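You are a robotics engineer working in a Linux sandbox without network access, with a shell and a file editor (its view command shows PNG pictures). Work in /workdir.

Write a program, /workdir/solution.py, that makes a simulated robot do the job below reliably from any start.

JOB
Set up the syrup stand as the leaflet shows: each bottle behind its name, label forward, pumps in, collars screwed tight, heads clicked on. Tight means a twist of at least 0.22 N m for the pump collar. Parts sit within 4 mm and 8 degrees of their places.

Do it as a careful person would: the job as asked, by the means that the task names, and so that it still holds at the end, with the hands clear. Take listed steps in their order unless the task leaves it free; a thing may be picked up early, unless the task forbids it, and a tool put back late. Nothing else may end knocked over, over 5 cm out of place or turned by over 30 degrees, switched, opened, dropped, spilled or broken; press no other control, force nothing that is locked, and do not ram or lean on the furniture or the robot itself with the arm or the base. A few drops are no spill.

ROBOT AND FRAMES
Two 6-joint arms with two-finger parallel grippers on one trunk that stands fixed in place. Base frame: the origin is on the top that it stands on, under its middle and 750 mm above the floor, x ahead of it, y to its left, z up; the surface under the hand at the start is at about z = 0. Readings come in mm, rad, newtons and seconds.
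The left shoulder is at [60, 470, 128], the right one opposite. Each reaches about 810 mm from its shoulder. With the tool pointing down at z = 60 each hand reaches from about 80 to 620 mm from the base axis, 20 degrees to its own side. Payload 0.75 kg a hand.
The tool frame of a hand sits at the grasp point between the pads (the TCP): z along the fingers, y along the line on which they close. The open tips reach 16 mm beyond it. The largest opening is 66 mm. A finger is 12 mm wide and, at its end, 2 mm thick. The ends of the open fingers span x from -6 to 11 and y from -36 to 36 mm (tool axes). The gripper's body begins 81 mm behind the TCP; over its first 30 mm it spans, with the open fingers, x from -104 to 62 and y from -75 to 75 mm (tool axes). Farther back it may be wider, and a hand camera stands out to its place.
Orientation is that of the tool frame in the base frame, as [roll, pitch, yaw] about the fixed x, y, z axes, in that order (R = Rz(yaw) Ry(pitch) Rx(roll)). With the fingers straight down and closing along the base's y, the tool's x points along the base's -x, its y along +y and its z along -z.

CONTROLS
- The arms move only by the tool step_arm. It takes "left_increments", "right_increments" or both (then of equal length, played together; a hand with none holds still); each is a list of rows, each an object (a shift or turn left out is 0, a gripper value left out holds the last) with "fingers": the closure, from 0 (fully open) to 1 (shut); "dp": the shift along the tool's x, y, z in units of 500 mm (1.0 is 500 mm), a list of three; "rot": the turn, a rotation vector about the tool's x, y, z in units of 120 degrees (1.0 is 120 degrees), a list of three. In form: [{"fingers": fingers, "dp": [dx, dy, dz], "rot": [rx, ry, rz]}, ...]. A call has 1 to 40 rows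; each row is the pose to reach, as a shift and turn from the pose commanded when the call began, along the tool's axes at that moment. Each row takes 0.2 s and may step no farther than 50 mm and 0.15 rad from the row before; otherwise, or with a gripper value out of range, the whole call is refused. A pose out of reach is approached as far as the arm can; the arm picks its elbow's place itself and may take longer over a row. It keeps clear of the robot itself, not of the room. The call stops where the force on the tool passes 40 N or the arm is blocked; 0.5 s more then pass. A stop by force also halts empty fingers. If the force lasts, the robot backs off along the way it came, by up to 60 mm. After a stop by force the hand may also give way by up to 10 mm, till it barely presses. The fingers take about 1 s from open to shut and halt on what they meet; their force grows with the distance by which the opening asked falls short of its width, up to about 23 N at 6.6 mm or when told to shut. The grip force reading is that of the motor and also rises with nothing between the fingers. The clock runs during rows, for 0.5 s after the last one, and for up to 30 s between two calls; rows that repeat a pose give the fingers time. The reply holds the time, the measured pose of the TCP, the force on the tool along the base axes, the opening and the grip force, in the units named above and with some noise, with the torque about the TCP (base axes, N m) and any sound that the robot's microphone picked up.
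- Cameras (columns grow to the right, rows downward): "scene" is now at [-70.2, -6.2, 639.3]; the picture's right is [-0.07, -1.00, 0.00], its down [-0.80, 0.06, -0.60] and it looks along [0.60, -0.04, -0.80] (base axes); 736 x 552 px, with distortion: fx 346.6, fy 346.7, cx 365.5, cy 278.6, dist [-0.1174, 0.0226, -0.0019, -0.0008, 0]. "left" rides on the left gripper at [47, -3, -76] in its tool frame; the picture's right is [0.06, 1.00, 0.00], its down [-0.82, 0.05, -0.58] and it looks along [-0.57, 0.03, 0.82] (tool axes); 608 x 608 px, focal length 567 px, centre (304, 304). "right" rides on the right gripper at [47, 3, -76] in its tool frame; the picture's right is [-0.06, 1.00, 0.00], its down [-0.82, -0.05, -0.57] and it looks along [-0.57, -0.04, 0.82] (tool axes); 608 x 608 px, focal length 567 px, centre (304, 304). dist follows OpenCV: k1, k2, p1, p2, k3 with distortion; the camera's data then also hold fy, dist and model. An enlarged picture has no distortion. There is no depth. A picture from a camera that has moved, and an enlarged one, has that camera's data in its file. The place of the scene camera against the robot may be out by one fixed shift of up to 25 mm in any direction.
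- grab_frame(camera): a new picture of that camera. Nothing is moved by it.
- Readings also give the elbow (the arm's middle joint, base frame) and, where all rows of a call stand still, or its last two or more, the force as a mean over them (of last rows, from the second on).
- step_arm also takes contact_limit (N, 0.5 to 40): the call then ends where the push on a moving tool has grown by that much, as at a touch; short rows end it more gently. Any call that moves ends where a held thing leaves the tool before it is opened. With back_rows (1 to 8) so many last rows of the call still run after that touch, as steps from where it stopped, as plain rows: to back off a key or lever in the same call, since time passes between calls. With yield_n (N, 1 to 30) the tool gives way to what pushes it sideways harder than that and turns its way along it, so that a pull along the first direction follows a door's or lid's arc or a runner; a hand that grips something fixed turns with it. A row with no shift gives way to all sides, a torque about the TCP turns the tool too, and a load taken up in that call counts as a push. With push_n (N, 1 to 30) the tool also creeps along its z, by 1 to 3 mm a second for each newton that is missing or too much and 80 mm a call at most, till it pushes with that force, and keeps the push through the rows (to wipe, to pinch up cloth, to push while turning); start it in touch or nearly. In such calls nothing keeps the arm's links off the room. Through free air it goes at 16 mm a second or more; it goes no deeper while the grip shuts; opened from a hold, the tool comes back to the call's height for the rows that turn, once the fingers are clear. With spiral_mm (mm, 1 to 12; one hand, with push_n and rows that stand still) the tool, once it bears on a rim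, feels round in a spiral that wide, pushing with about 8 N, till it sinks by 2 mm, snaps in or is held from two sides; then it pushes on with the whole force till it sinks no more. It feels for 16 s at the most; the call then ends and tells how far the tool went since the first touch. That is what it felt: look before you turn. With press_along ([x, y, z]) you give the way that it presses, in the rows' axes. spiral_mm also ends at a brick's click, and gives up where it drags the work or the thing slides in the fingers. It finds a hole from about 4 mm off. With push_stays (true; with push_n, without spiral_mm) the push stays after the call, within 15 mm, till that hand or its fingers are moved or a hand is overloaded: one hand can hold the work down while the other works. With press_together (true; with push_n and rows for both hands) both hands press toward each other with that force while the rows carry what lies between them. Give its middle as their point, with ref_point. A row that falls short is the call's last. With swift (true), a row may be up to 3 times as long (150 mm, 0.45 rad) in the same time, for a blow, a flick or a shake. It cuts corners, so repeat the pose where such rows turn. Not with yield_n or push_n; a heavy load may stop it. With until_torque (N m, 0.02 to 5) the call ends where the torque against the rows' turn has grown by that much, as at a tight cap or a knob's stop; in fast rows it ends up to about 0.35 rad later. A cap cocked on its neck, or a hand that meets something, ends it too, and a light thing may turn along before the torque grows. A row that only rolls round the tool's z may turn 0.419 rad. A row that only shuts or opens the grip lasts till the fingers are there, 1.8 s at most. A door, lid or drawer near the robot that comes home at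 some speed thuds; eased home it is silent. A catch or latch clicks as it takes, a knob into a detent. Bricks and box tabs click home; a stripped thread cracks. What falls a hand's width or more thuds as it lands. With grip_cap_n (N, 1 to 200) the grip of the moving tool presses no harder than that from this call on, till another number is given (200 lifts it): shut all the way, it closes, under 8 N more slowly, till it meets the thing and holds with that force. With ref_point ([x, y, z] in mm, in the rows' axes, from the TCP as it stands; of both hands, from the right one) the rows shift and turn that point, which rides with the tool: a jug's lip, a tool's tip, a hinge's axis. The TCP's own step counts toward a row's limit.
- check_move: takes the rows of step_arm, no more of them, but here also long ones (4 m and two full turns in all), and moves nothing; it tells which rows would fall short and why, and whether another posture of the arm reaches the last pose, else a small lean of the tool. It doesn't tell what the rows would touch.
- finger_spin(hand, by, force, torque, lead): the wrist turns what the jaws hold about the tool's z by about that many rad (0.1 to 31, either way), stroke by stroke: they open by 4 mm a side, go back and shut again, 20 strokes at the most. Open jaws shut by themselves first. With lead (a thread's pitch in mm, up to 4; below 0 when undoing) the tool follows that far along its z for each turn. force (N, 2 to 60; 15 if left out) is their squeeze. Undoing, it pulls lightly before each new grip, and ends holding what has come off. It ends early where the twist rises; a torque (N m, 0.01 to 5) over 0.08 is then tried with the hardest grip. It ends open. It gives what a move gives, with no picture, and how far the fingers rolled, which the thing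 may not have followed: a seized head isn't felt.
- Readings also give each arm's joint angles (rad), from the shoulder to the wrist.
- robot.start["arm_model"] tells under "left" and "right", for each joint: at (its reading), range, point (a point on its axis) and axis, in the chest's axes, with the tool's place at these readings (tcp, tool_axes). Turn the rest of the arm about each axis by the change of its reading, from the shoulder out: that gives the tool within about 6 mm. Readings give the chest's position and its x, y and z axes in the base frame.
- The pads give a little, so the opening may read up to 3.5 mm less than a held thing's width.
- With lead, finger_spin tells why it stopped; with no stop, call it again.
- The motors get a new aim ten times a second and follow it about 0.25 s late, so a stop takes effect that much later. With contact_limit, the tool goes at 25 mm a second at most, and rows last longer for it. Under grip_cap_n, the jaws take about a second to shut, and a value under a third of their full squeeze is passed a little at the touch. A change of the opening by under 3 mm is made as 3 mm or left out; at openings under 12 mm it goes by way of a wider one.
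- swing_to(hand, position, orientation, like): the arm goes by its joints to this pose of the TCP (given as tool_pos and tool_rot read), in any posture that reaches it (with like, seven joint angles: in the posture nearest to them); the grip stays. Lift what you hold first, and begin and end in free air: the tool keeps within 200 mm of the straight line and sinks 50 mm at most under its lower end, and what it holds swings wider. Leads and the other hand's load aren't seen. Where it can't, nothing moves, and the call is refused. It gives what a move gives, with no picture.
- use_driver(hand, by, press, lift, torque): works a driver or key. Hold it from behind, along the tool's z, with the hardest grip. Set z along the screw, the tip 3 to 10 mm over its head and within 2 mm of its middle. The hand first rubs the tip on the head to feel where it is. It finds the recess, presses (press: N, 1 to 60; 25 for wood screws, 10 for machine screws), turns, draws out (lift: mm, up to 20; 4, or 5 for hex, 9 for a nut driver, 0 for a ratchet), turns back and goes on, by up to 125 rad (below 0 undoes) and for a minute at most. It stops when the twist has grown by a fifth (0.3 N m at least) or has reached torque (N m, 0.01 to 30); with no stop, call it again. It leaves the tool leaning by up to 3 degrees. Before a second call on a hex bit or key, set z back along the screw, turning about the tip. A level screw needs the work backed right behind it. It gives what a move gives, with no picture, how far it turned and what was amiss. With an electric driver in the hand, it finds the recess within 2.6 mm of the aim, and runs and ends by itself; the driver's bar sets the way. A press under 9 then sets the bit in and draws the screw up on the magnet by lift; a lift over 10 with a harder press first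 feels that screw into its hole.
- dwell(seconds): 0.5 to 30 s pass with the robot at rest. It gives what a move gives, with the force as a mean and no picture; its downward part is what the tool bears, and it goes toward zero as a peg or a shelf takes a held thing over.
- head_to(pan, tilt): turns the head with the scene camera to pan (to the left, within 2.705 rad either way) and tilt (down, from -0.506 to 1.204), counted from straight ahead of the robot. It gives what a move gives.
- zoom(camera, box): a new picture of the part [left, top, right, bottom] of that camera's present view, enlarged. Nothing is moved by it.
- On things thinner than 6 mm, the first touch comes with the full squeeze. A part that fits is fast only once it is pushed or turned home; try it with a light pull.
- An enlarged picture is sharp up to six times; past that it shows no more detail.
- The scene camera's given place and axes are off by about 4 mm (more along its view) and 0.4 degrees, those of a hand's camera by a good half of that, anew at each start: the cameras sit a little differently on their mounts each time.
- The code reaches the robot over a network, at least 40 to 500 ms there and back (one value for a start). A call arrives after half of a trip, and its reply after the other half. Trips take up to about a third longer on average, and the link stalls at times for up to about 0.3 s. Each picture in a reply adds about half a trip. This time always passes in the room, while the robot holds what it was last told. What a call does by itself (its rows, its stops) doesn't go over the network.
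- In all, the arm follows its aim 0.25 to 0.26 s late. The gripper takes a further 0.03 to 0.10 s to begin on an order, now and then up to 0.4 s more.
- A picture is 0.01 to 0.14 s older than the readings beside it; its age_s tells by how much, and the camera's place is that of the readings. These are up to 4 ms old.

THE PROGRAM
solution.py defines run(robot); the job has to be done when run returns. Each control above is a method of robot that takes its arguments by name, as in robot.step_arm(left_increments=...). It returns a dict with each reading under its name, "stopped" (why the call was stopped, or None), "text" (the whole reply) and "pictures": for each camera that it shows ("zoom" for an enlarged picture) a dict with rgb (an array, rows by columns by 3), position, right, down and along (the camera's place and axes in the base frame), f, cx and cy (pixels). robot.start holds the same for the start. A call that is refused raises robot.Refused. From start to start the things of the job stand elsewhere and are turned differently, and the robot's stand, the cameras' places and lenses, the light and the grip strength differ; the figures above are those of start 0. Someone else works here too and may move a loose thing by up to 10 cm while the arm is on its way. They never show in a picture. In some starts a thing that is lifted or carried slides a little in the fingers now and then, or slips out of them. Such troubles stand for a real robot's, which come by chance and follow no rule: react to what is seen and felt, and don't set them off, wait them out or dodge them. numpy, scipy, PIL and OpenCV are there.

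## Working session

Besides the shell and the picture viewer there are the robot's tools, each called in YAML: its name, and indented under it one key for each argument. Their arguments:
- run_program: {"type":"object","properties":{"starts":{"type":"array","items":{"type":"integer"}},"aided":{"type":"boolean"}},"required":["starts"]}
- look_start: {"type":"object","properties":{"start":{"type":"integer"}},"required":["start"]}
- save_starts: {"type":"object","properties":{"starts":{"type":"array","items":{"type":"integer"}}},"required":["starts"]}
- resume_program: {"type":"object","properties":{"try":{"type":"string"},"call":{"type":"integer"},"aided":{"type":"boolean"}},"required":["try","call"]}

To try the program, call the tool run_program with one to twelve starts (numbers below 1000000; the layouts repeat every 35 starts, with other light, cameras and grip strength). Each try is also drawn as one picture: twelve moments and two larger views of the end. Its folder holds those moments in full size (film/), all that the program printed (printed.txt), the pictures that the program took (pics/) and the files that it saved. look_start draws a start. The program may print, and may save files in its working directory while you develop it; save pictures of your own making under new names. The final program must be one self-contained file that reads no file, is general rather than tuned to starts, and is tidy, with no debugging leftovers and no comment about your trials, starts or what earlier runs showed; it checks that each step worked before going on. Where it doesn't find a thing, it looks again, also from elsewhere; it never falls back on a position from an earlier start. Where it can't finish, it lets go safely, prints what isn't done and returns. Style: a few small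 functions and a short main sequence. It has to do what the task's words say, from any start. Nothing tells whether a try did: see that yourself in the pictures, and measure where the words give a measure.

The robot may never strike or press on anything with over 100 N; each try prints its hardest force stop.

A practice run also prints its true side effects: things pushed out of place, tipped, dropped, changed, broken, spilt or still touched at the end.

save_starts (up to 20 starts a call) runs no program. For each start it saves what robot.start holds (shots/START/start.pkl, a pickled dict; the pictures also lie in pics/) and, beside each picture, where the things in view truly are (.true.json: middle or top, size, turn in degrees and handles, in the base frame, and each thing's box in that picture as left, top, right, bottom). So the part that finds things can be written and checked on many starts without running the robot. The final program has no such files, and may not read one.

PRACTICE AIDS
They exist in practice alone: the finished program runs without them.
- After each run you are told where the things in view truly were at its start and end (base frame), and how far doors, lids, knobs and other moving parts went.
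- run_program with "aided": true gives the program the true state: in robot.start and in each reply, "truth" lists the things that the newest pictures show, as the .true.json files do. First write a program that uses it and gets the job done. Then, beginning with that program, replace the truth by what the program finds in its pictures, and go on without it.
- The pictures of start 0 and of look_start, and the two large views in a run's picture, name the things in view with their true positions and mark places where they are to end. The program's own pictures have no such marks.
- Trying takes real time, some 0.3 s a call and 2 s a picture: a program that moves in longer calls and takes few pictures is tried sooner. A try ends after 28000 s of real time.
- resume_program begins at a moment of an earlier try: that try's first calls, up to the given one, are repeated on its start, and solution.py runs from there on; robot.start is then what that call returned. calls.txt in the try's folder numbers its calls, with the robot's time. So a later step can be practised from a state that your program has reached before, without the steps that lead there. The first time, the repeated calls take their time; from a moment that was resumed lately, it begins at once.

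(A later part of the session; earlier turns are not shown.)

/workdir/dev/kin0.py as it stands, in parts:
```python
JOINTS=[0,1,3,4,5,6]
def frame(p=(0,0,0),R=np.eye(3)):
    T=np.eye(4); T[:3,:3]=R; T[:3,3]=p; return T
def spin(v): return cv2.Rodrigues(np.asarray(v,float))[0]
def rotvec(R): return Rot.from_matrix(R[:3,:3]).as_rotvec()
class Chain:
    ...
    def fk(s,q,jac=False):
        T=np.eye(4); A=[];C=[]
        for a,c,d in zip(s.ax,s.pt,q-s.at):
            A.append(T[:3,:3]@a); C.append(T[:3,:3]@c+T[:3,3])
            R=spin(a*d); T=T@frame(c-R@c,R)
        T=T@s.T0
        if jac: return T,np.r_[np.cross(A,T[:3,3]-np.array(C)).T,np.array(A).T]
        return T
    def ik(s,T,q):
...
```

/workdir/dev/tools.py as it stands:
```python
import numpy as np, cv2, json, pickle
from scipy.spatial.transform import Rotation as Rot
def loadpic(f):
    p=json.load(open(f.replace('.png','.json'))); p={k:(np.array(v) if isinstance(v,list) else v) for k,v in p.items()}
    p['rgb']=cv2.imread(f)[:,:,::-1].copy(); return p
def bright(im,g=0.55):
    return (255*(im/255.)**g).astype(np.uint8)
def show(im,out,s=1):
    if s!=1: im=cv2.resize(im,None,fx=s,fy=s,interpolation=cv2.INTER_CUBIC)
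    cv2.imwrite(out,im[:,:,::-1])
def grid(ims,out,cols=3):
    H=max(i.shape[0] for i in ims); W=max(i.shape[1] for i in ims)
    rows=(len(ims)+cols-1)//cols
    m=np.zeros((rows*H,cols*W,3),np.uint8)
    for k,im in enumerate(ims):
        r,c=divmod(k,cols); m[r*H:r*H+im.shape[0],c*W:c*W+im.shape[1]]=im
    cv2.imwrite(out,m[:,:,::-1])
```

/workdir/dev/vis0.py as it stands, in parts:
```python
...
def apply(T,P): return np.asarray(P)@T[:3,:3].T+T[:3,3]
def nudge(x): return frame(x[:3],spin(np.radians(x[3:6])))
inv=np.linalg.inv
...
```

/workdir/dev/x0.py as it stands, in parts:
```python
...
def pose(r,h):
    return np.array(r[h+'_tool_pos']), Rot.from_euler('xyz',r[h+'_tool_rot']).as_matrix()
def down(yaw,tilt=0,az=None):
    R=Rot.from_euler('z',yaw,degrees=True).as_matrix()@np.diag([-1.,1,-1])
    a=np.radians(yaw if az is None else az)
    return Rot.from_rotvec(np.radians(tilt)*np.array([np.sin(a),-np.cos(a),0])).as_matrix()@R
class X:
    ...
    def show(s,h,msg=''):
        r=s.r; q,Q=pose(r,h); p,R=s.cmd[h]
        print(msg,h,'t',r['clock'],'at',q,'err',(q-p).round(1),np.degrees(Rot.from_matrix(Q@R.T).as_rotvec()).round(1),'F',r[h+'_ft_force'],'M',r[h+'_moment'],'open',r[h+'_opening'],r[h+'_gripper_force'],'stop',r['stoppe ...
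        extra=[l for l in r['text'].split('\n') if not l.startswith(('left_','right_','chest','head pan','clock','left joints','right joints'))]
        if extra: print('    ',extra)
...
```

View /workdir/tmp/a.png

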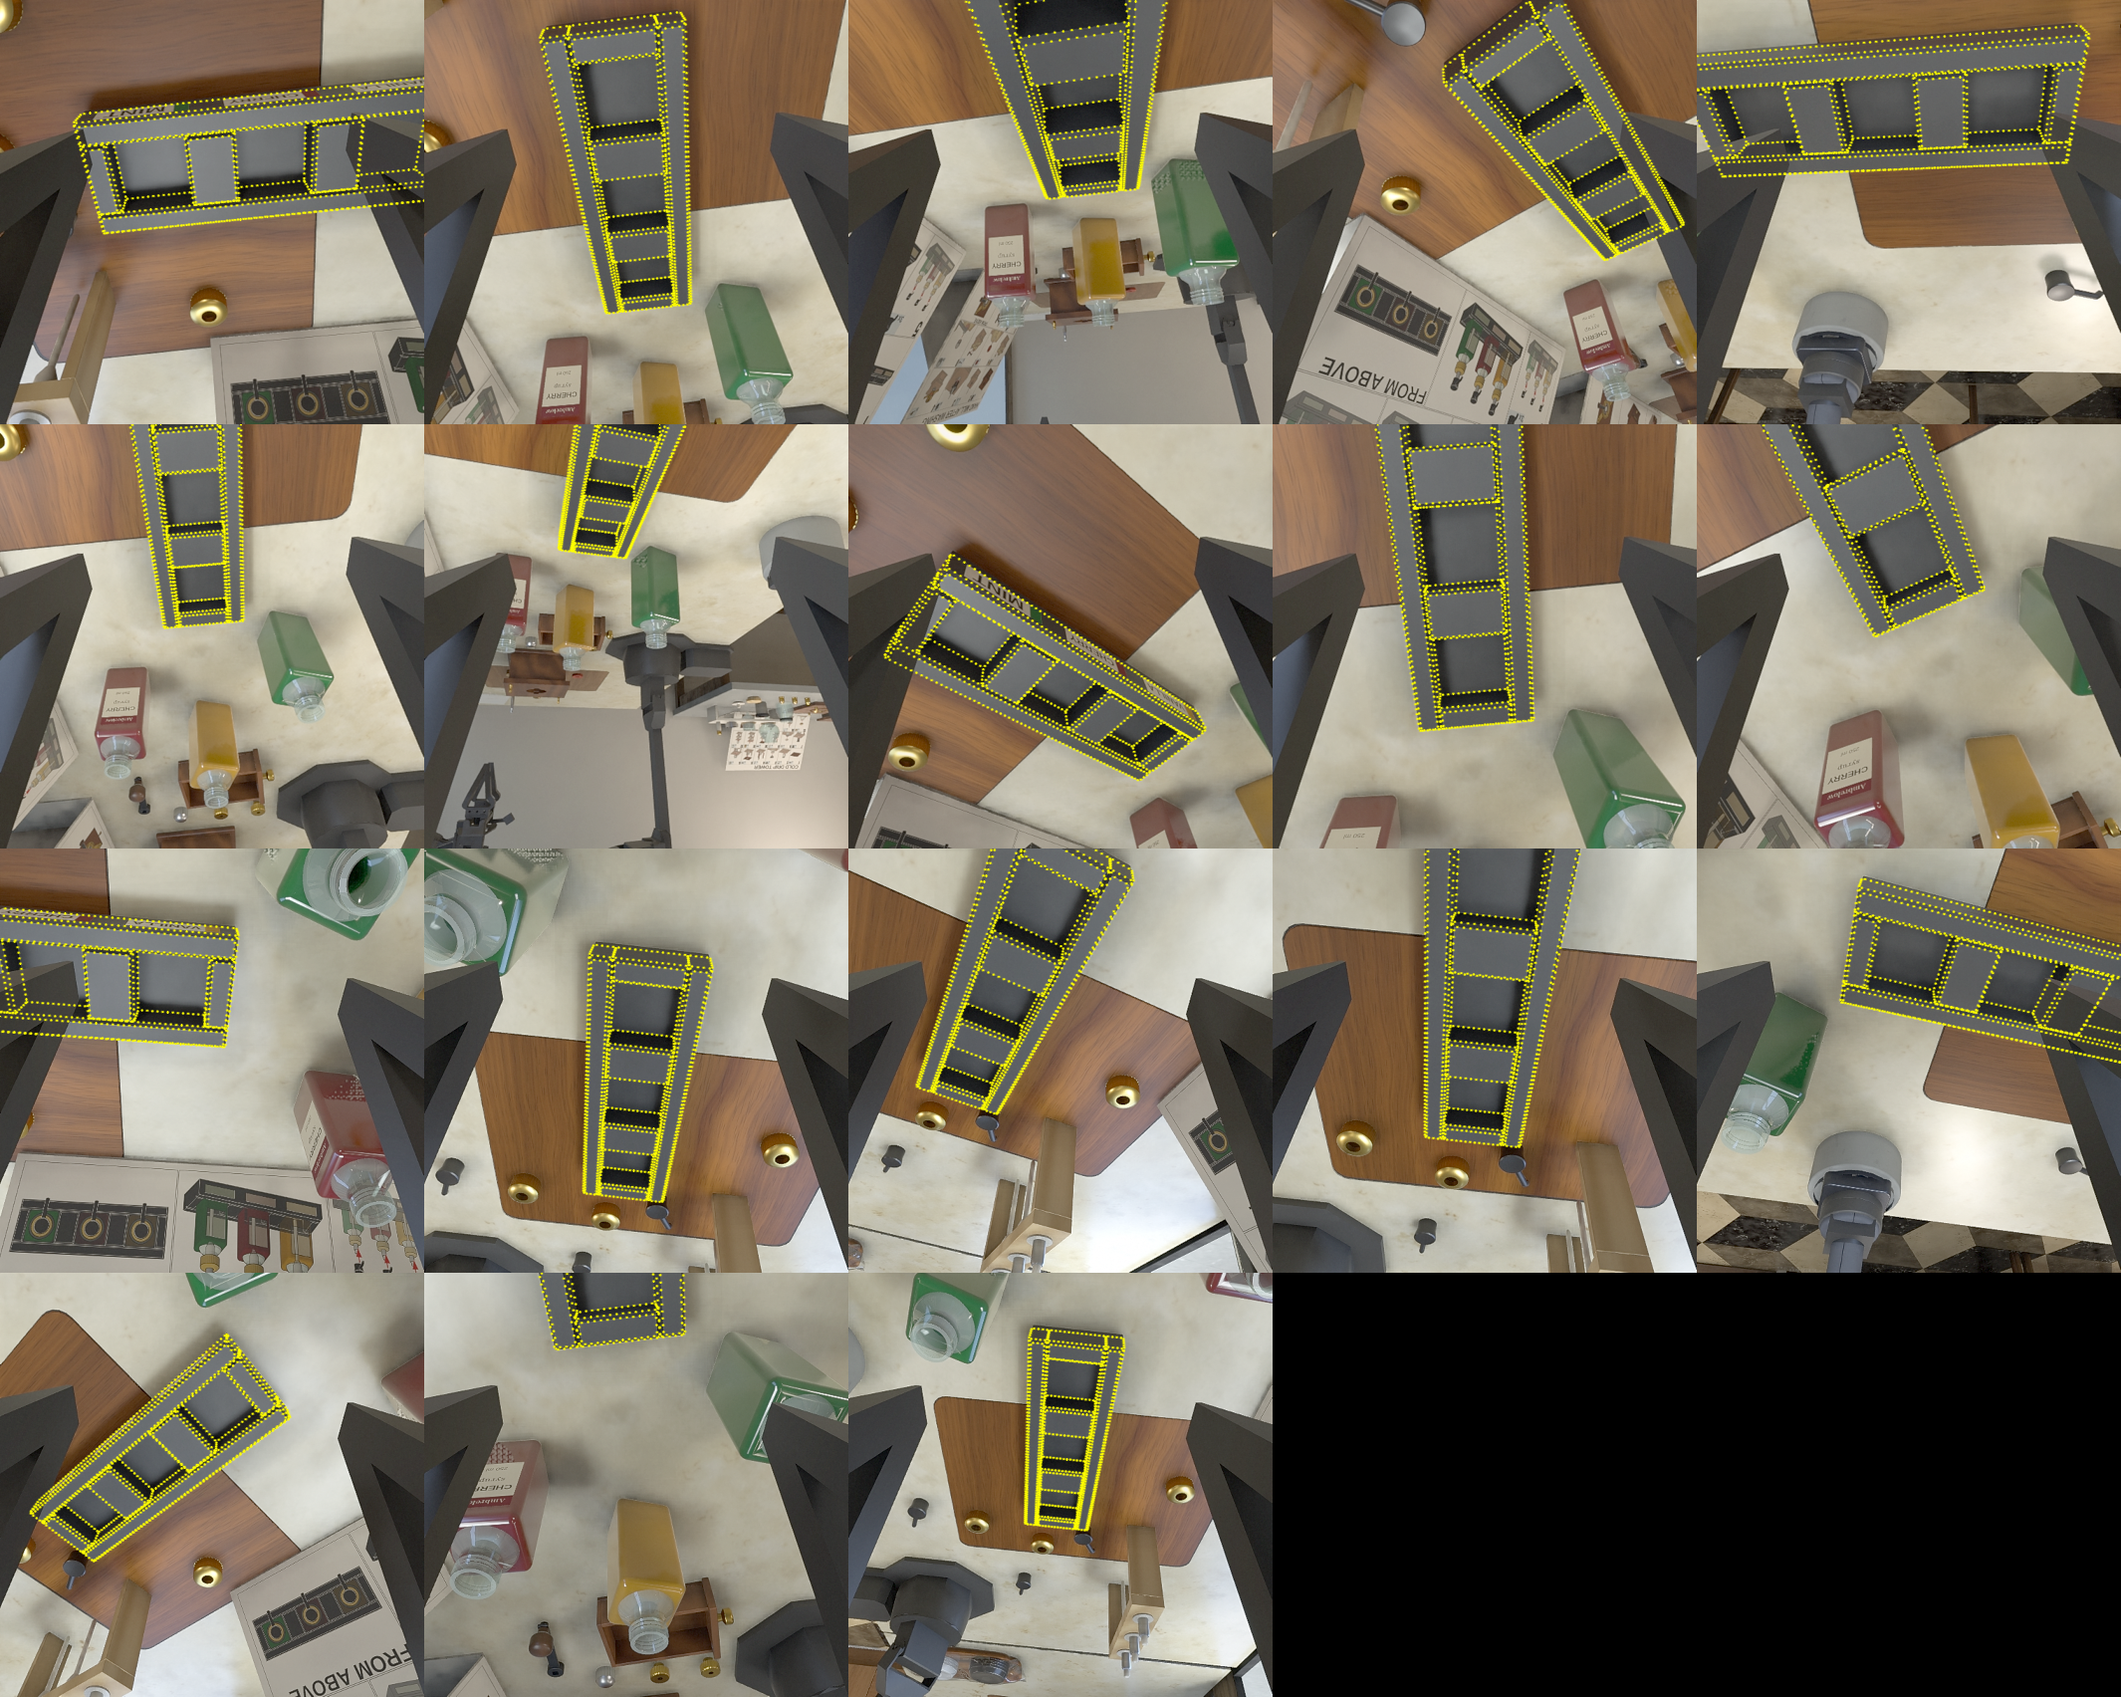

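```bash
cd /workdir; python3 tmp/c3.py runs/007_start1 -80 | grep -v "tcp res" | cut -c1-150; python3 tmp/c3.py runs/007_start2 -80 | grep -v "tcp res"| cut -c1-150
cat > tmp/c4.py <<'E'
import sys,time; sys.path.insert(0,'dev')
from tools import *; from vis0 import *
from scipy.optimize import least_squares
exec(open('dev/kin0.py').read())
np.set_printoptions(suppress=True,linewidth=220)
def grav(ch,q):
    T,J=ch.fk(q,True)
    # crude gravity torques: masses at elbow, wrist, hand
    M=np.eye(4); pts=[];A=[];C=[]
    for k,(a,c,d) in enumerate(zip(ch.ax,ch.pt,q-ch.at)):
        A.append(M[:3,:3]@a); C.append(apply(M,c)); R=spin(a*d); M=M@frame(c-R@c,R)
    ms=[(1,(C[1]+C[2])/2,.8),(2,(C[2]+C[3])/2,.32),(3,(C[3]+C[4])/2,.41),(5,apply(T,[0,0,-110]),.75)]
    return np.array([sum(np.cross(p-C[j],[0,0,-9.81*m])@A[j]/1000 for l,p,m in ms if l>=j) for j in range(6)])
for run in sys.argv[1:]:
  st,out=pickle.load(open(run+'/fit2.pkl','rb'))
  for h in('right','left'):
    ch=Chain(st,h); D=[o for o in out if o[0]==h and o[4]>.6]; G=[grav(ch,o[1]) for o in D]; mount=D[0][3]
    for name,s_base,s_sag in(('offsets',1e-3,1e-4),('+base',1,1e-4),('+sag',1e-3,1),('both',1,1)):
        sig=np.r_[[5]*6,2,2,2,.3,.3,.3,np.array([5,5,5,.5,.5,.5])*s_base,np.array([.01,.5,.5,.5,.5,.01])*s_sag]
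        def cam(q,g,x): return nudge(x[12:18])@ch.fk(q+np.radians(x[:6]+x[18:]*g))@mount@nudge(x[6:12])
        def res(z,raw=False):
            x=z*sig; r=[]
            for (_,q,Tt,_,_),g in zip(D,G):
                A=cam(q,g,x); piv=apply(inv(Tt),[263,-80,30]); 
                r.append(np.r_[apply(A,piv)-[263,-80,30],np.degrees(rotvec(A[:3,:3]@Tt[:3,:3].T))])
            r=np.array(r)
            return r if raw else np.r_[(r/[.5,.5,.5,.2,.2,.1]).ravel(),z]
        o=least_squares(res,np.zeros(24),loss='soft_l1'); x=o.x*sig
        print(run[-1],h,name,'rms',np.sqrt((res(o.x,True)**2).mean(0)).round(2),'dq',x[:6].round(2),'mount',x[6:12].round(1),'base',x[12:18].round(1),'sag',x[19:23].round(2))
E
python3 tmp/c4.py runs/007_start0 runs/007_start1 runs/007_start2
```

```text
right [ 1.19  0.06  1.6  -0.01  1.5   1.19] sup 0.88 0.88 med 0.39 0.38 [ 2.71  0.92 -0.93 -5.96  0.06 -0.1 ] [ 0.6 -0.2 -0.  -0.  -0.1 -0. ] 0.4s
right [ 0.89 -0.1   1.8  -0.01  1.46 -0.68] sup 0.87 0.87 med 0.36 0.36 [ 2.55  0.66 -0.7  -6.12  0.11 -0.2 ] [ 0.5  0.1 -0.1  0.  -0.1 -0.1] 0.4s
right [ 0.7  -0.2   2.23  0.53  0.85 -1.18] sup 0.82 0.82 med 0.37 0.37 [ 2.44  0.68 -0.59 -6.17 -0.12 -0.22] [ 0.4  0.   0.   0.  -0.1 -0.1] 0.3s
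right [ 0.77 -0.31  2.02  0.04  1.29 -0.29] sup 0.78 0.78 med 0.39 0.36 [ 2.51  0.7  -0.6  -6.05 -0.06 -0.22] [ 0.7 -0.1 -0.3 -0.  -0.1 -0.1] 0.3s
right [ 0.91  0.29  1.28 -0.    1.57 -2.23] sup 0.81 0.81 med 0.40 0.38 [ 2.51  0.6  -0.69 -6.14 -0.01 -0.08] [-0.4  0.5 -0.1  0.1  0.1  0. ] 0.3s
right [ 1.    0.13  1.2  -0.01  1.84 -0.57] sup 0.88 0.88 med 0.35 0.36 [ 2.59  0.69 -0.67 -6.14 -0.03 -0.17] [ 0.3  0.1  0.1  0.  -0.  -0. ] 0.4s
right [ 0.27 -0.23  1.84  0.51  1.58 -1.65] sup 0.85 0.85 med 0.39 0.38 [ 2.64  0.71 -0.66 -6.02 -0.14 -0.1 ] [-0.9 -1.1  0.7 -0.2  0.1  0.2] 0.4s
right [ 1.25 -0.23  1.98 -0.01  1.39  0.46] sup 0.88 0.87 med 0.39 0.38 [ 2.63  0.78 -0.69 -6.14 -0.01 -0.12] [ 0.4  0.4 -0.3  0.1 -0.1 -0. ] 0.4s
right [ 1.16  0.54  0.93 -0.16  2.   -0.46] sup 0.92 0.91 med 0.38 0.37 [ 2.52  0.68 -0.74 -6.17  0.03 -0.17] [-1.1  0.1  0.   0.   0.2  0. ] 0.4s
right [ 1.15  0.64  0.72 -0.02  1.97 -0.09] sup 0.89 0.88 med 0.29 0.27 [ 2.49  0.69 -0.79 -6.19 -0.05 -0.25] [-0.6  1.   0.2  0.2  0.1  0. ] 0.3s
joint [ 2.44  0.51 -0.66 -6.11  0.01 -0.21  2.9  -1.27  0.39  0.04 -0.08 -0.13  0.    0.   -0.    0.    0.    0.01] 0.5916356135881914 0.6187994878535
left [ 1.27  0.42  1.03 -0.01  1.71  1.27] sup 0.81 0.82 med 0.51 0.51 [-0.37 -0.27  0.02  3.34 -0.99 -0.12] [ 0.7  0.2  0.1  0.  -0.1 -0. ] 0.3s
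left [ 1.07  0.24  1.31 -0.01  1.62 -0.5 ] sup 0.77 0.77 med 0.39 0.39 [-0.75 -0.85  0.76  3.52 -1.63 -0.78] [-0.  -0.2 -0.  -0.   0.   0. ] 0.3s
left [ 1.1   0.24  1.32  0.01  1.44 -0.12] sup 0.77 0.78 med 0.48 0.48 [-0.84 -0.81  0.69  3.52 -1.56 -0.88] [ 1.   0.6  0.2  0.1 -0.2 -0.1] 0.3s
left [ 1.16  0.59  0.81 -0.01  1.76 -0.41] sup 0.80 0.80 med 0.47 0.41 [-0.8  -0.74  0.75  3.58 -1.6  -0.79] [ 0.2 -0.2  0.1 -0.  -0.  -0. ] 0.3s
left [ 1.03  0.75  0.45 -0.02  1.95 -1.94] sup 0.80 0.80 med 0.39 0.38 [-0.64 -0.83  0.91  3.46 -1.57 -0.72] [ 0.2  1.3  0.1  0.3 -0.  -0. ] 0.3s
left [ 1.24  0.32  1.   -0.01  1.85  0.45] sup 0.77 0.77 med 0.50 0.50 [-0.69 -0.87  0.8   3.41 -1.65 -0.71] [ 0.3  0.3  0.   0.1 -0.  -0. ] 0.4s
left [ 1.15  0.52  0.86 -0.01  1.78  2.54] sup 0.84 0.84 med 0.37 0.27 [-0.68 -0.91  0.97  3.57 -1.6  -0.68] [-2.2  2.6  1.1  0.6  0.5  0.1] 0.2s
left [ 0.96  0.01  1.35  0.09  1.66 -0.59] sup 0.71 0.71 med 0.43 0.41 [-0.76 -1.02  0.79  3.38 -1.56 -0.74] [-1.4  0.5 -0.5  0.   0.2  0.2] 0.4s
joint [-0.79 -0.65  0.43  3.54 -1.29 -0.76 -1.92 -3.29 -0.35 -0.31  0.38  0.33 -0.    0.   -0.   -0.    0.    0.01] 0.6975741266027529 0.5614676991635
right [ 1.19  0.05  1.6  -0.01  1.49  1.19] sup 0.88 0.88 med 0.40 0.40 [ 0.6  -0.5   0.47  1.27 -1.81 -0.07] [-0.3 -0.2 -0.  -0.1  0.1  0. ] 0.7s
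right [ 0.9  -0.1   1.79 -0.01  1.46 -0.67] sup 0.80 0.80 med 0.37 0.37 [ 0.17 -0.88  0.85  1.54 -2.07 -0.58] [ 0.2 -0.2  0.  -0.  -0.  -0. ] 0.8s
right [ 0.7  -0.2   2.22  0.52  0.85 -1.17] sup 0.79 0.79 med 0.39 0.39 [ 0.11 -0.88  0.86  1.53 -2.19 -0.68] [ 0.2 -0.2 -0.1 -0.  -0.  -0.1] 0.4s
right [ 0.77 -0.31  2.01  0.05  1.29 -0.29] sup 0.83 0.83 med 0.37 0.35 [ 0.05 -0.99  0.86  1.47 -1.96 -0.67] [ 1.1 -0.3 -0.4 -0.1 -0.2 -0.2] 0.3s
right [ 0.91  0.29  1.28 -0.    1.58 -2.22] sup 0.89 0.89 med 0.39 0.37 [ 0.23 -0.89  1.24  1.45 -2.23 -0.55] [ 1.3  1.   0.4  0.2 -0.2 -0.1] 0.3s
right [ 1.01  0.12  1.2  -0.    1.84 -0.57] sup 0.82 0.82 med 0.36 0.36 [ 0.23 -0.97  1.18  1.46 -2.32 -0.51] [ 0.4 -0.3 -0.1 -0.  -0.1 -0. ] 0.4s
right [ 0.28 -0.23  1.84  0.52  1.59 -1.65] sup 0.81 0.81 med 0.49 0.38 [-0.07 -0.87  0.93  1.52 -2.09 -0.83] [-1.1 -0.9 -1.8 -0.2  0.1  0.2] 0.4s
right [ 1.25 -0.23  1.98 -0.    1.39  0.46] sup 0.92 0.92 med 0.26 0.26 [ 0.27 -0.75  0.83  1.58 -2.17 -0.57] [ 1.  -0.8  0.1 -0.1 -0.2 -0.1] 0.4s
right [ 1.16  0.53  0.94 -0.16  1.99 -0.45] sup 0.86 0.86 med 0.36 0.35 [ 0.17 -0.53  0.97  1.59 -2.15 -0.45] [ 1.3 -1.6  0.1 -0.3 -0.3 -0.1] 0.4s
right [ 1.15  0.65  0.71 -0.03  1.97 -0.09] sup 0.87 0.87 med 0.37 0.31 [ 0.03 -0.52  1.    1.58 -2.14 -0.56] [-1.5 -2.  -0.3 -0.4  0.3  0.1] 0.3s
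joint [ 0.11 -0.62  0.96  1.54 -2.1  -0.42  3.05 -2.63 -1.07 -0.5  -0.38 -0.35 -0.   -0.   -0.    0.   -0.   -0.01] 0.605335907580139 0.67750099277781
left [ 1.27  0.41  1.05 -0.01  1.71  1.27] sup 0.84 0.84 med 0.47 0.47 [-0.66 -0.22  0.39  1.35 -0.78  1.83] [ 0.5 -0.3  0.1 -0.1 -0.1 -0. ] 0.3s
left [ 1.08  0.24  1.32 -0.01  1.61 -0.49] sup 0.80 0.80 med 0.26 0.26 [-0.36 -0.14  0.35  1.33 -1.12  1.9 ] [-0.3 -0.2  0.1 -0.   0.   0. ] 0.3s
left [ 1.1   0.24  1.32  0.    1.43 -0.12] sup 0.83 0.84 med 0.35 0.34 [-0.39 -0.02  0.06  1.35 -0.97  1.88] [ 0.5  0.5  0.1  0.1 -0.1 -0.1] 0.3s
left [ 1.17  0.59  0.8  -0.01  1.76 -0.4 ] sup 0.86 0.86 med 0.37 0.37 [-0.31 -0.07  0.12  1.35 -1.    2.04] [-0.4 -0.   0.  -0.   0.1  0. ] 0.3s
left [ 1.04  0.72  0.51 -0.01  1.92 -1.93] sup 0.88 0.87 med 0.37 0.35 [-0.19 -0.33  0.35  1.2  -0.99  2.03] [-0.6  2.2 -0.   0.4  0.1  0.1] 0.3s
left [ 1.24  0.33  0.99 -0.01  1.86  0.45] sup 0.83 0.84 med 0.37 0.36 [-0.28 -0.4   0.36  1.09 -0.98  2.05] [ 0.1 -0.2  0.  -0.  -0.  -0. ] 0.3s
left [ 1.15  0.52  0.86 -0.01  1.77  2.54] sup 0.89 0.89 med 0.26 0.26 [-0.22 -0.47  0.47  1.23 -0.94  2.1 ] [-0.7  1.4  0.6  0.3  0.2 -0. ] 0.2s
left [ 0.96  0.01  1.34  0.09  1.66 -0.59] sup 0.77 0.77 med 0.39 0.38 [-0.27 -0.43  0.38  1.1  -0.94  2.1 ] [ 0.1  0.3 -0.1  0.  -0.  -0. ] 0.3s
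joint [-0.02 -0.42  0.17  0.9  -0.79  2.24  1.12 -0.74  3.91 -0.08  0.3   0.12 -0.    0.   -0.   -0.    0.    0.01] 0.797221955087768 0.42046717560025
0 right offsets rms [1.36 1.28 1.12 0.17 0.25 0.09] dq [-1.72 -1.05  0.74  5.57 -1.13 -0.13] mount [-0.6 -0.9 -1.3 -0.1 -0.1 -0. ] base [-0. -0. -0.  0. -0. -0.] sag [ 0. -0.  0. -0.]
0 right +base rms [0.26 0.13 0.26 0.05 0.16 0.07] dq [-1.31 -0.44 -0.14  5.34 -1.09  0.03] mount [-0.9  1.4  0.4  0.2 -0.2 -0.1] base [-2.4 -4.4  1.5  0.3  0.3 -0.2] sag [-0.  0.  0. -0.]
0 right +sag rms [0.97 0.95 0.46 0.25 0.24 0.09] dq [-1.68 -1.91  0.47  5.58 -1.16 -0.08] mount [-1.  -0.3 -0.3  0.  -0.1 -0.1] base [-0. -0. -0.  0.  0. -0.] sag [0.12 0.15 0.67 0.2 ]
0 right both rms [0.26 0.11 0.21 0.05 0.17 0.07] dq [-1.33 -0.2   0.03  5.34 -1.09 -0.01] mount [-1.   1.3  0.6  0.2 -0.2 -0.1] base [-2.7 -4.6  1.8  0.3  0.3 -0.3] sag [-0.02 -0.08  0.   -0.04]
0 left offsets rms [0.51 0.27 0.66 0.19 0.07 0.04] dq [-1.7  -0.55  0.32  4.11  0.73  0.36] mount [ 0.9  0.5  2.5  0.1 -0.1 -0.1] base [-0.  0. -0. -0.  0.  0.] sag [ 0. -0.  0. -0.]
0 left +base rms [0.11 0.22 0.31 0.14 0.08 0.04] dq [-1.29 -0.03  0.14  4.19  0.42  0.9 ] mount [ 0.5  2.5  0.6  0.2 -0.1 -0.1] base [ 2.5  4.3  0.1 -0.1 -0.1 -0.1] sag [ 0. -0. -0.  0.]
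0 left +sag rms [0.48 0.23 0.32 0.16 0.08 0.04] dq [-1.71 -1.2   1.08  4.12  0.42  0.34] mount [ 0.7  1.4  2.2  0.2 -0.1 -0.1] base [ 0.  0. -0. -0.  0. -0.] sag [ 0.07 -0.1   0.18 -0.03]
0 left both rms [0.12 0.19 0.28 0.13 0.08 0.04] dq [-1.31 -0.51  0.38  4.17  0.44  0.9 ] mount [ 0.4  2.4  0.9  0.2 -0.1 -0.1] base [ 2.7  3.4 -0.4 -0.1 -0.1 -0.2] sag [ 0.04 -0.01  0.05  0.02]
1 right offsets rms [0.5  0.61 0.42 0.13 0.14 0.05] dq [ 2.49  0.56 -0.48 -6.07 -0.16 -0.25] mount [ 2.5 -0.3 -1.4  0.2 -0.  -0. ] base [ 0.  0.  0. -0. -0.  0.] sag [-0.  0. -0.  0.]
1 right +base rms [0.16 0.23 0.29 0.07 0.15 0.05] dq [ 2.19  0.34 -0.22 -5.98 -0.16 -0.53] mount [ 2.2 -1.1 -1.8  0.   0.  -0. ] base [-0.3  2.2 -1.2 -0.2 -0.2  0. ] sag [-0. -0.  0.  0.]
1 right +sag rms [0.44 0.48 0.34 0.09 0.14 0.05] dq [ 2.48  0.88 -0.66 -6.09 -0.14 -0.26] mount [ 2.5 -0.4 -1.9  0.1  0.  -0. ] base [-0.  0.  0. -0. -0.  0.] sag [-0.04  0.03 -0.31 -0.15]
1 right both rms [0.14 0.24 0.3  0.07 0.15 0.05] dq [ 2.17  0.49 -0.01 -5.97 -0.16 -0.56] mount [ 2.1 -1.2 -1.7  0.   0.  -0. ] base [-0.5  2.1 -0.9 -0.2 -0.2 -0. ] sag [-0.01 -0.08  0.02  0.03]
1 left offsets rms [0.52 0.5  0.8  0.27 0.24 0.1 ] dq [-0.81 -0.71  0.6   3.59 -1.4  -0.79] mount [ 0.1 -1.6 -0.9 -0.1  0.1  0. ] base [-0.  0. -0. -0. -0.  0.] sag [ 0. -0.  0.  0.]
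1 left +base rms [0.19 0.24 0.41 0.25 0.22 0.1 ] dq [-0.78 -0.17  0.36  3.45 -1.96 -1.07] mount [ 0.5  0.3 -1.8  0.1  0.1  0. ] base [-2.7  2.5  1.7 -0.   0.2  0.3] sag [0. 0. 0. 0.]
1 left +sag rms [0.4  0.48 0.34 0.22 0.2  0.1 ] dq [-0.78 -1.78  1.33  3.55 -1.77 -0.79] mount [ 0.1 -0.8 -0.4  0.1  0.1  0. ] base [-0.  0. -0. -0.  0.  0.] sag [ 0.11 -0.06  0.5   0.1 ]
1 left both rms [0.18 0.22 0.37 0.24 0.2  0.1 ] dq [-0.81 -0.97  0.39  3.42 -1.86 -1.06] mount [ 0.2 -0.  -1.2  0.1  0.1  0.1] base [-2.5  1.2  0.6  0.   0.2  0.2] sag [0.06 0.06 0.19 0.08]
2 right offsets rms [0.87 0.89 1.09 0.12 0.28 0.05] dq [ 0.02 -0.46  0.51  1.59 -1.91 -0.71] mount [ 2.  -2.9 -1.9 -0.4 -0.1 -0.1] base [-0. -0. -0.  0. -0. -0.] sag [ 0. -0.  0. -0.]
2 right +base rms [0.17 0.12 0.13 0.09 0.21 0.03] dq [-0.03  0.21 -0.16  1.45 -1.92 -1.06] mount [ 0.4 -1.3 -0.5 -0.2 -0.1 -0.1] base [-3.6 -1.6  1.1  0.2 -0.1 -0.3] sag [-0.  0. -0.  0.]
2 right +sag rms [0.55 0.63 0.36 0.22 0.26 0.06] dq [ 0.07 -1.3  -0.26  1.58 -2.01 -0.66] mount [ 1.6 -2.3 -1.2 -0.3 -0.1 -0.1] base [-0. -0. -0.  0. -0. -0.] sag [ 0.12  0.3   0.5  -0.05]
2 right both rms [0.17 0.12 0.13 0.08 0.21 0.03] dq [-0.01  0.3  -0.43  1.44 -1.92 -1.05] mount [ 0.4 -1.4 -0.4 -0.2 -0.1 -0.1] base [-3.7 -2.   1.   0.2 -0.1 -0.3] sag [-0.01  0.06 -0.1   0.  ]
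2 left offsets rms [0.4  0.32 0.26 0.11 0.18 0.08] dq [-0.25 -0.46  0.45  1.19 -1.01  2.12] mount [1.9 1.1 3.2 0.1 0.2 0.1] base [-0.  0. -0. -0.  0.  0.] sag [ 0. -0.  0.  0.]
2 left +base rms [0.18 0.19 0.25 0.1  0.17 0.08] dq [-0.09 -0.28  0.19  1.01 -1.02  2.18] mount [1.7 2.1 2.1 0.2 0.2 0.1] base [-0.6  1.  -0.3 -0.1  0.3  0.1] sag [-0.  0.  0.  0.]
2 left +sag rms [0.36 0.3  0.2  0.11 0.17 0.07] dq [-0.25 -0.65  0.3   1.19 -1.05  2.12] mount [1.9 1.2 3.4 0.2 0.2 0.1] base [-0.  0. -0. -0.  0.  0.] sag [0.02 0.06 0.36 0.01]
2 left both rms [0.18 0.19 0.23 0.1  0.17 0.08] dq [-0.1  -0.16 -0.35  1.02 -0.96  2.18] mount [1.7 2.1 2.1 0.2 0.2 0.1] base [-0.6  1.1 -0.4 -0.1  0.2  0.1] sag [-0.01  0.12  0.09 -0.08]
```

```bash
cd /workdir; cat > dev/e3.py <<'E'
MOV=[]
def run(robot):
    x=X(robot); ch={h:Chain(robot.start,h) for h in('left','right')}
    qc={h:np.array(robot.start[h+'_joint angles'])[JOINTS] for h in ch}
    def rec(h,tag):
        MOV.append((h,tag,qc[h].copy(),{k:v for k,v in x.r.items() if k not in('pictures','truth')}))
        q=np.array(x.r[h+'_joint angles'])[JOINTS]
        x.show(h,tag+' q-qc '+str(((q-qc[h])*1000).round()))
    def swing(h,T):
        x.r=robot.swing_to(hand=h,position=list(T[:3,3]),orientation=list(Rot.from_matrix(T[:3,:3]).as_euler('xyz')),like=x.r[h+'_joint angles'])
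        x.cmd[h]=(T[:3,3],T[:3,:3]); qc[h]=ch[h].ik(T,qc[h])[0]; rec(h,'swing')
    def go(h,p,R=None,tag='go',**kw):
        x.go(h,p,R,quiet=True,**kw); qc[h]=ch[h].ik(frame(*x.cmd[h]),qc[h])[0]; rec(h,tag)
    h='right'
    swing(h,frame(*pose(x.r,h)))
    swing(h,frame([250,-250,280],down(30)))
    for p in ([250,-150,280],[250,-150,200],[250,-150,280],[300,-50,200],[250,-150,200],[330,-150,200],[200,-150,200],[150,-150,200],[150,-150,100],[150,-150,200],[150,-150,60]):
        go(h,p)
        x.r=robot.dwell(seconds=1); rec(h,'  dwell')
    go(h,[150,-150,60],fingers=1,hold=5)
    go(h,[150,-150,-10],step=5,contact_limit=5,tag='touch')
    x.r=robot.dwell(seconds=1); rec(h,'  dwell')
    go(h,[150,-150,30],tag='up40')
    go(h,[150,-150,50],tag='up20')
    swing(h,frame([150,-150,60],down(30)))
    go(h,[150,-150,30])
    go(h,[150,-150,30],hold=10,push_n=10,tag='push')
    x.r=robot.dwell(seconds=1); rec(h,'  dwell')
    go(h,[150,-150,70],tag='up40')
    swing(h,frame([150,-150,60],down(30)))
    go(h,[150,-150,30])
    for z in (20,15,10,5,0,-5,-10,-15): go(h,[150,-150,z],hold=2,tag='press %d'%z)
    go(h,[150,-150,100],fingers=0,hold=3)
    pickle.dump(MOV,open('mov.pkl','wb'))
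E
cat dev/x0.py dev/kin0.py dev/e3.py > solution.py
```

```text
(no output)
```

run_program:
  starts: [0]
  aided: true

```text
start 0: the program ran to its end; ended at 81 s after 45 calls; force stops 2, the hardest at 58 N; side effects: none; picture: runs/008_start0/film.png
truly, at the start (base frame, mm): vanilla syrup middle [267.0, 221.0, 66.0], turned -110.0 degrees; dip pump middle [383.0, -255.0, 82.0], turned -90.0 degrees; cherry syrup middle [363.0, 146.0, 66.0], turned -3.0 degrees; dip pump middle [383.0, -310.0, 82.0], turned -90.0 degrees; mint syrup middle [172.0, 86.0, 66.0], turned -109.0 degrees; dip pump middle [383.0, -365.0, 82.0], turned -90.0 degrees; pump collar middle [150.0, -246.0, 10.0], turned -127.0 degrees; pump head middle [63.0, -243.0, 10.0], turned -19.0 degrees; pump collar middle [245.0, -282.0, 10.0], turned -80.0 degrees; pump head middle [310.0, -262.0, 10.0], turned 27.0 degrees; pump collar middle [412.0, -139.0, 10.0], turned -57.0 degrees; pump head middle [217.0, -408.0, 10.0], turned -7.0 degrees; crank middle [391.0, 401.0, 19.0], turned -93.0 degrees; domed thumb nut middle [333.0, 470.0, 10.0], turned -90.0 degrees; mill case middle [313.0, 610.0, 53.0], turned -90.0 degrees; mill leaflet middle [567.0, 610.0, 133.0], turned -90.0 degrees
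truly, at the end (base frame, mm): vanilla syrup middle [267.0, 221.0, 66.0], turned -110.0 degrees; dip pump middle [383.0, -255.0, 82.0], turned -90.0 degrees; cherry syrup middle [363.0, 146.0, 66.0], turned -3.0 degrees; dip pump middle [383.0, -310.0, 82.0], turned -90.0 degrees; mint syrup middle [172.0, 86.0, 66.0], turned -109.0 degrees; dip pump middle [383.0, -365.0, 82.0], turned -90.0 degrees; pump collar middle [150.0, -246.0, 10.0], turned -127.0 degrees; pump head middle [63.0, -243.0, 10.0], turned -19.0 degrees; pump collar middle [412.0, -139.0, 10.0], turned -57.0 degrees; pump head middle [217.0, -408.0, 10.0], turned -7.0 degrees; syrup stand middle [263.0, -80.0, 17.0], turned -90.0 degrees; crank middle [391.0, 401.0, 19.0], turned -93.0 degrees; domed thumb nut middle [333.0, 470.0, 10.0], turned -90.0 degrees; mill case middle [313.0, 610.0, 53.0], turned -90.0 degrees; mill leaflet middle [567.0, 610.0, 133.0], turned -90.0 degrees; thumb nut middle [263.0, 470.0, 9.0], turned -90.0 degrees
t 67.9 at [ 150.  -151.6   18.6] err [ 0.  -1.6 -1.4] [-0.4  0.1 -0.1] F [1.1, 0.5, 3.8] M [-0.23, 0.08, -0.01] open 0.0 16.3 stop None
press 15 q-qc [ 3.  2. -0. -1.  5.  4.] right t 69.5 at [ 149.  -151.3   14.2] err [-1.  -1.3 -0.8] [-0.4  0.1 -0.1] F [1.0, 1.6, 2.9] M [-0.23, 0.09, 0.01] open 0.0 15.8 stop None
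press 10 q-qc [ 3. -7. -1. -1. 15.  4.] right t 71.1 at [ 148.9 -151.    12.6] err [-1.1 -1.   2.6] [-0.4  0.1 -0.1] F [0.3, -4.4, 17.8] M [-0.29, 0.05, -0.01] open 0.0 16.2 stop None
press 5 q-qc [  3. -19.  -6.  -1.  29.   4.] right t 72.6 at [ 148.9 -151.1   12.6] err [-1.1 -1.1  7.6] [-0.3  0.  -0.1] F [-3.1, -11.3, 36.6] M [-0.37, 0.09, -0.02] open 0.0 16.8 stop None
press 0 q-qc [  3. -33.  -9.   4.  39.  -0.] right t 73.9 at [ 148.5 -149.9   12.6] err [-1.5  0.1 12.6] [ 0.1  0.2 -0. ] F [-0.2, 2.8, -0.5] M [0.01, -0.03, 0.02] open 0.0 0.1 stop stopped in row 2 (right hand): the force on the tool passed its limit at 58 N (the readings are from after the stop); the commanded pose is now the measured one
     ['stops so far: 1, the hardest at 58 N', 'stopped in row 2 (right hand): the force on the tool passed its limit at 58 N (the readings are from after the stop); the commanded pose is now the measured one']
press -5 q-qc [  3. -45. -11.   4.  50.  -0.] right t 75.5 at [ 148.9 -149.4   12.3] err [-1.1  0.6 17.3] [ 0.4  0.1 -0.1] F [-0.7, -0.1, 12.5] M [-0.31, 0.05, 0.01] open 0.4 1.5 stop None
     ['stops so far: 1, the hardest at 58 N']
press -10 q-qc [  3. -58. -15.   6.  64.  -0.] right t 77.1 at [ 148.6 -149.    12.2] err [-1.4  1.  22.2] [ 0.5  0.  -0.1] F [-3.0, -8.9, 28.2] M [-0.38, 0.07, -0.01] open 1.6 3.7 stop None
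     ['stops so far: 1, the hardest at 58 N']
press -15 q-qc [  1. -74. -15.  11.  74.  -1.] right t 78.5 at [ 148.4 -149.1   12.3] err [-1.6  0.9 27.3] [ 0.9  0.2 -0.3] F [0.0, -4.4, -1.5] M [0.22, 0.0, -0.06] open 2.4 0.1 stop stopped in row 3 (right hand): the force on the tool passed its limit at 47 N (the readings are from after the stop); the commanded pose is now the measured one
     ['stops so far: 2, the hardest at 58 N', 'stopped in row 3 (right hand): the force on the tool passed its limit at 47 N (the readings are from after the stop); the commanded pose is now the measured one']
go q-qc [  3. -36. -30.   6.  73.   1.] right t 80.9 at [ 146.8 -153.6  119.8] err [-3.2 -3.6 19.8] [-0.4  0.5  0. ] F [0.4, 0.9, -4.8] M [0.24, -0.01, -0.01] open 66.0 0.0 stop None
     ['stops so far: 2, the hardest at 58 N']
```

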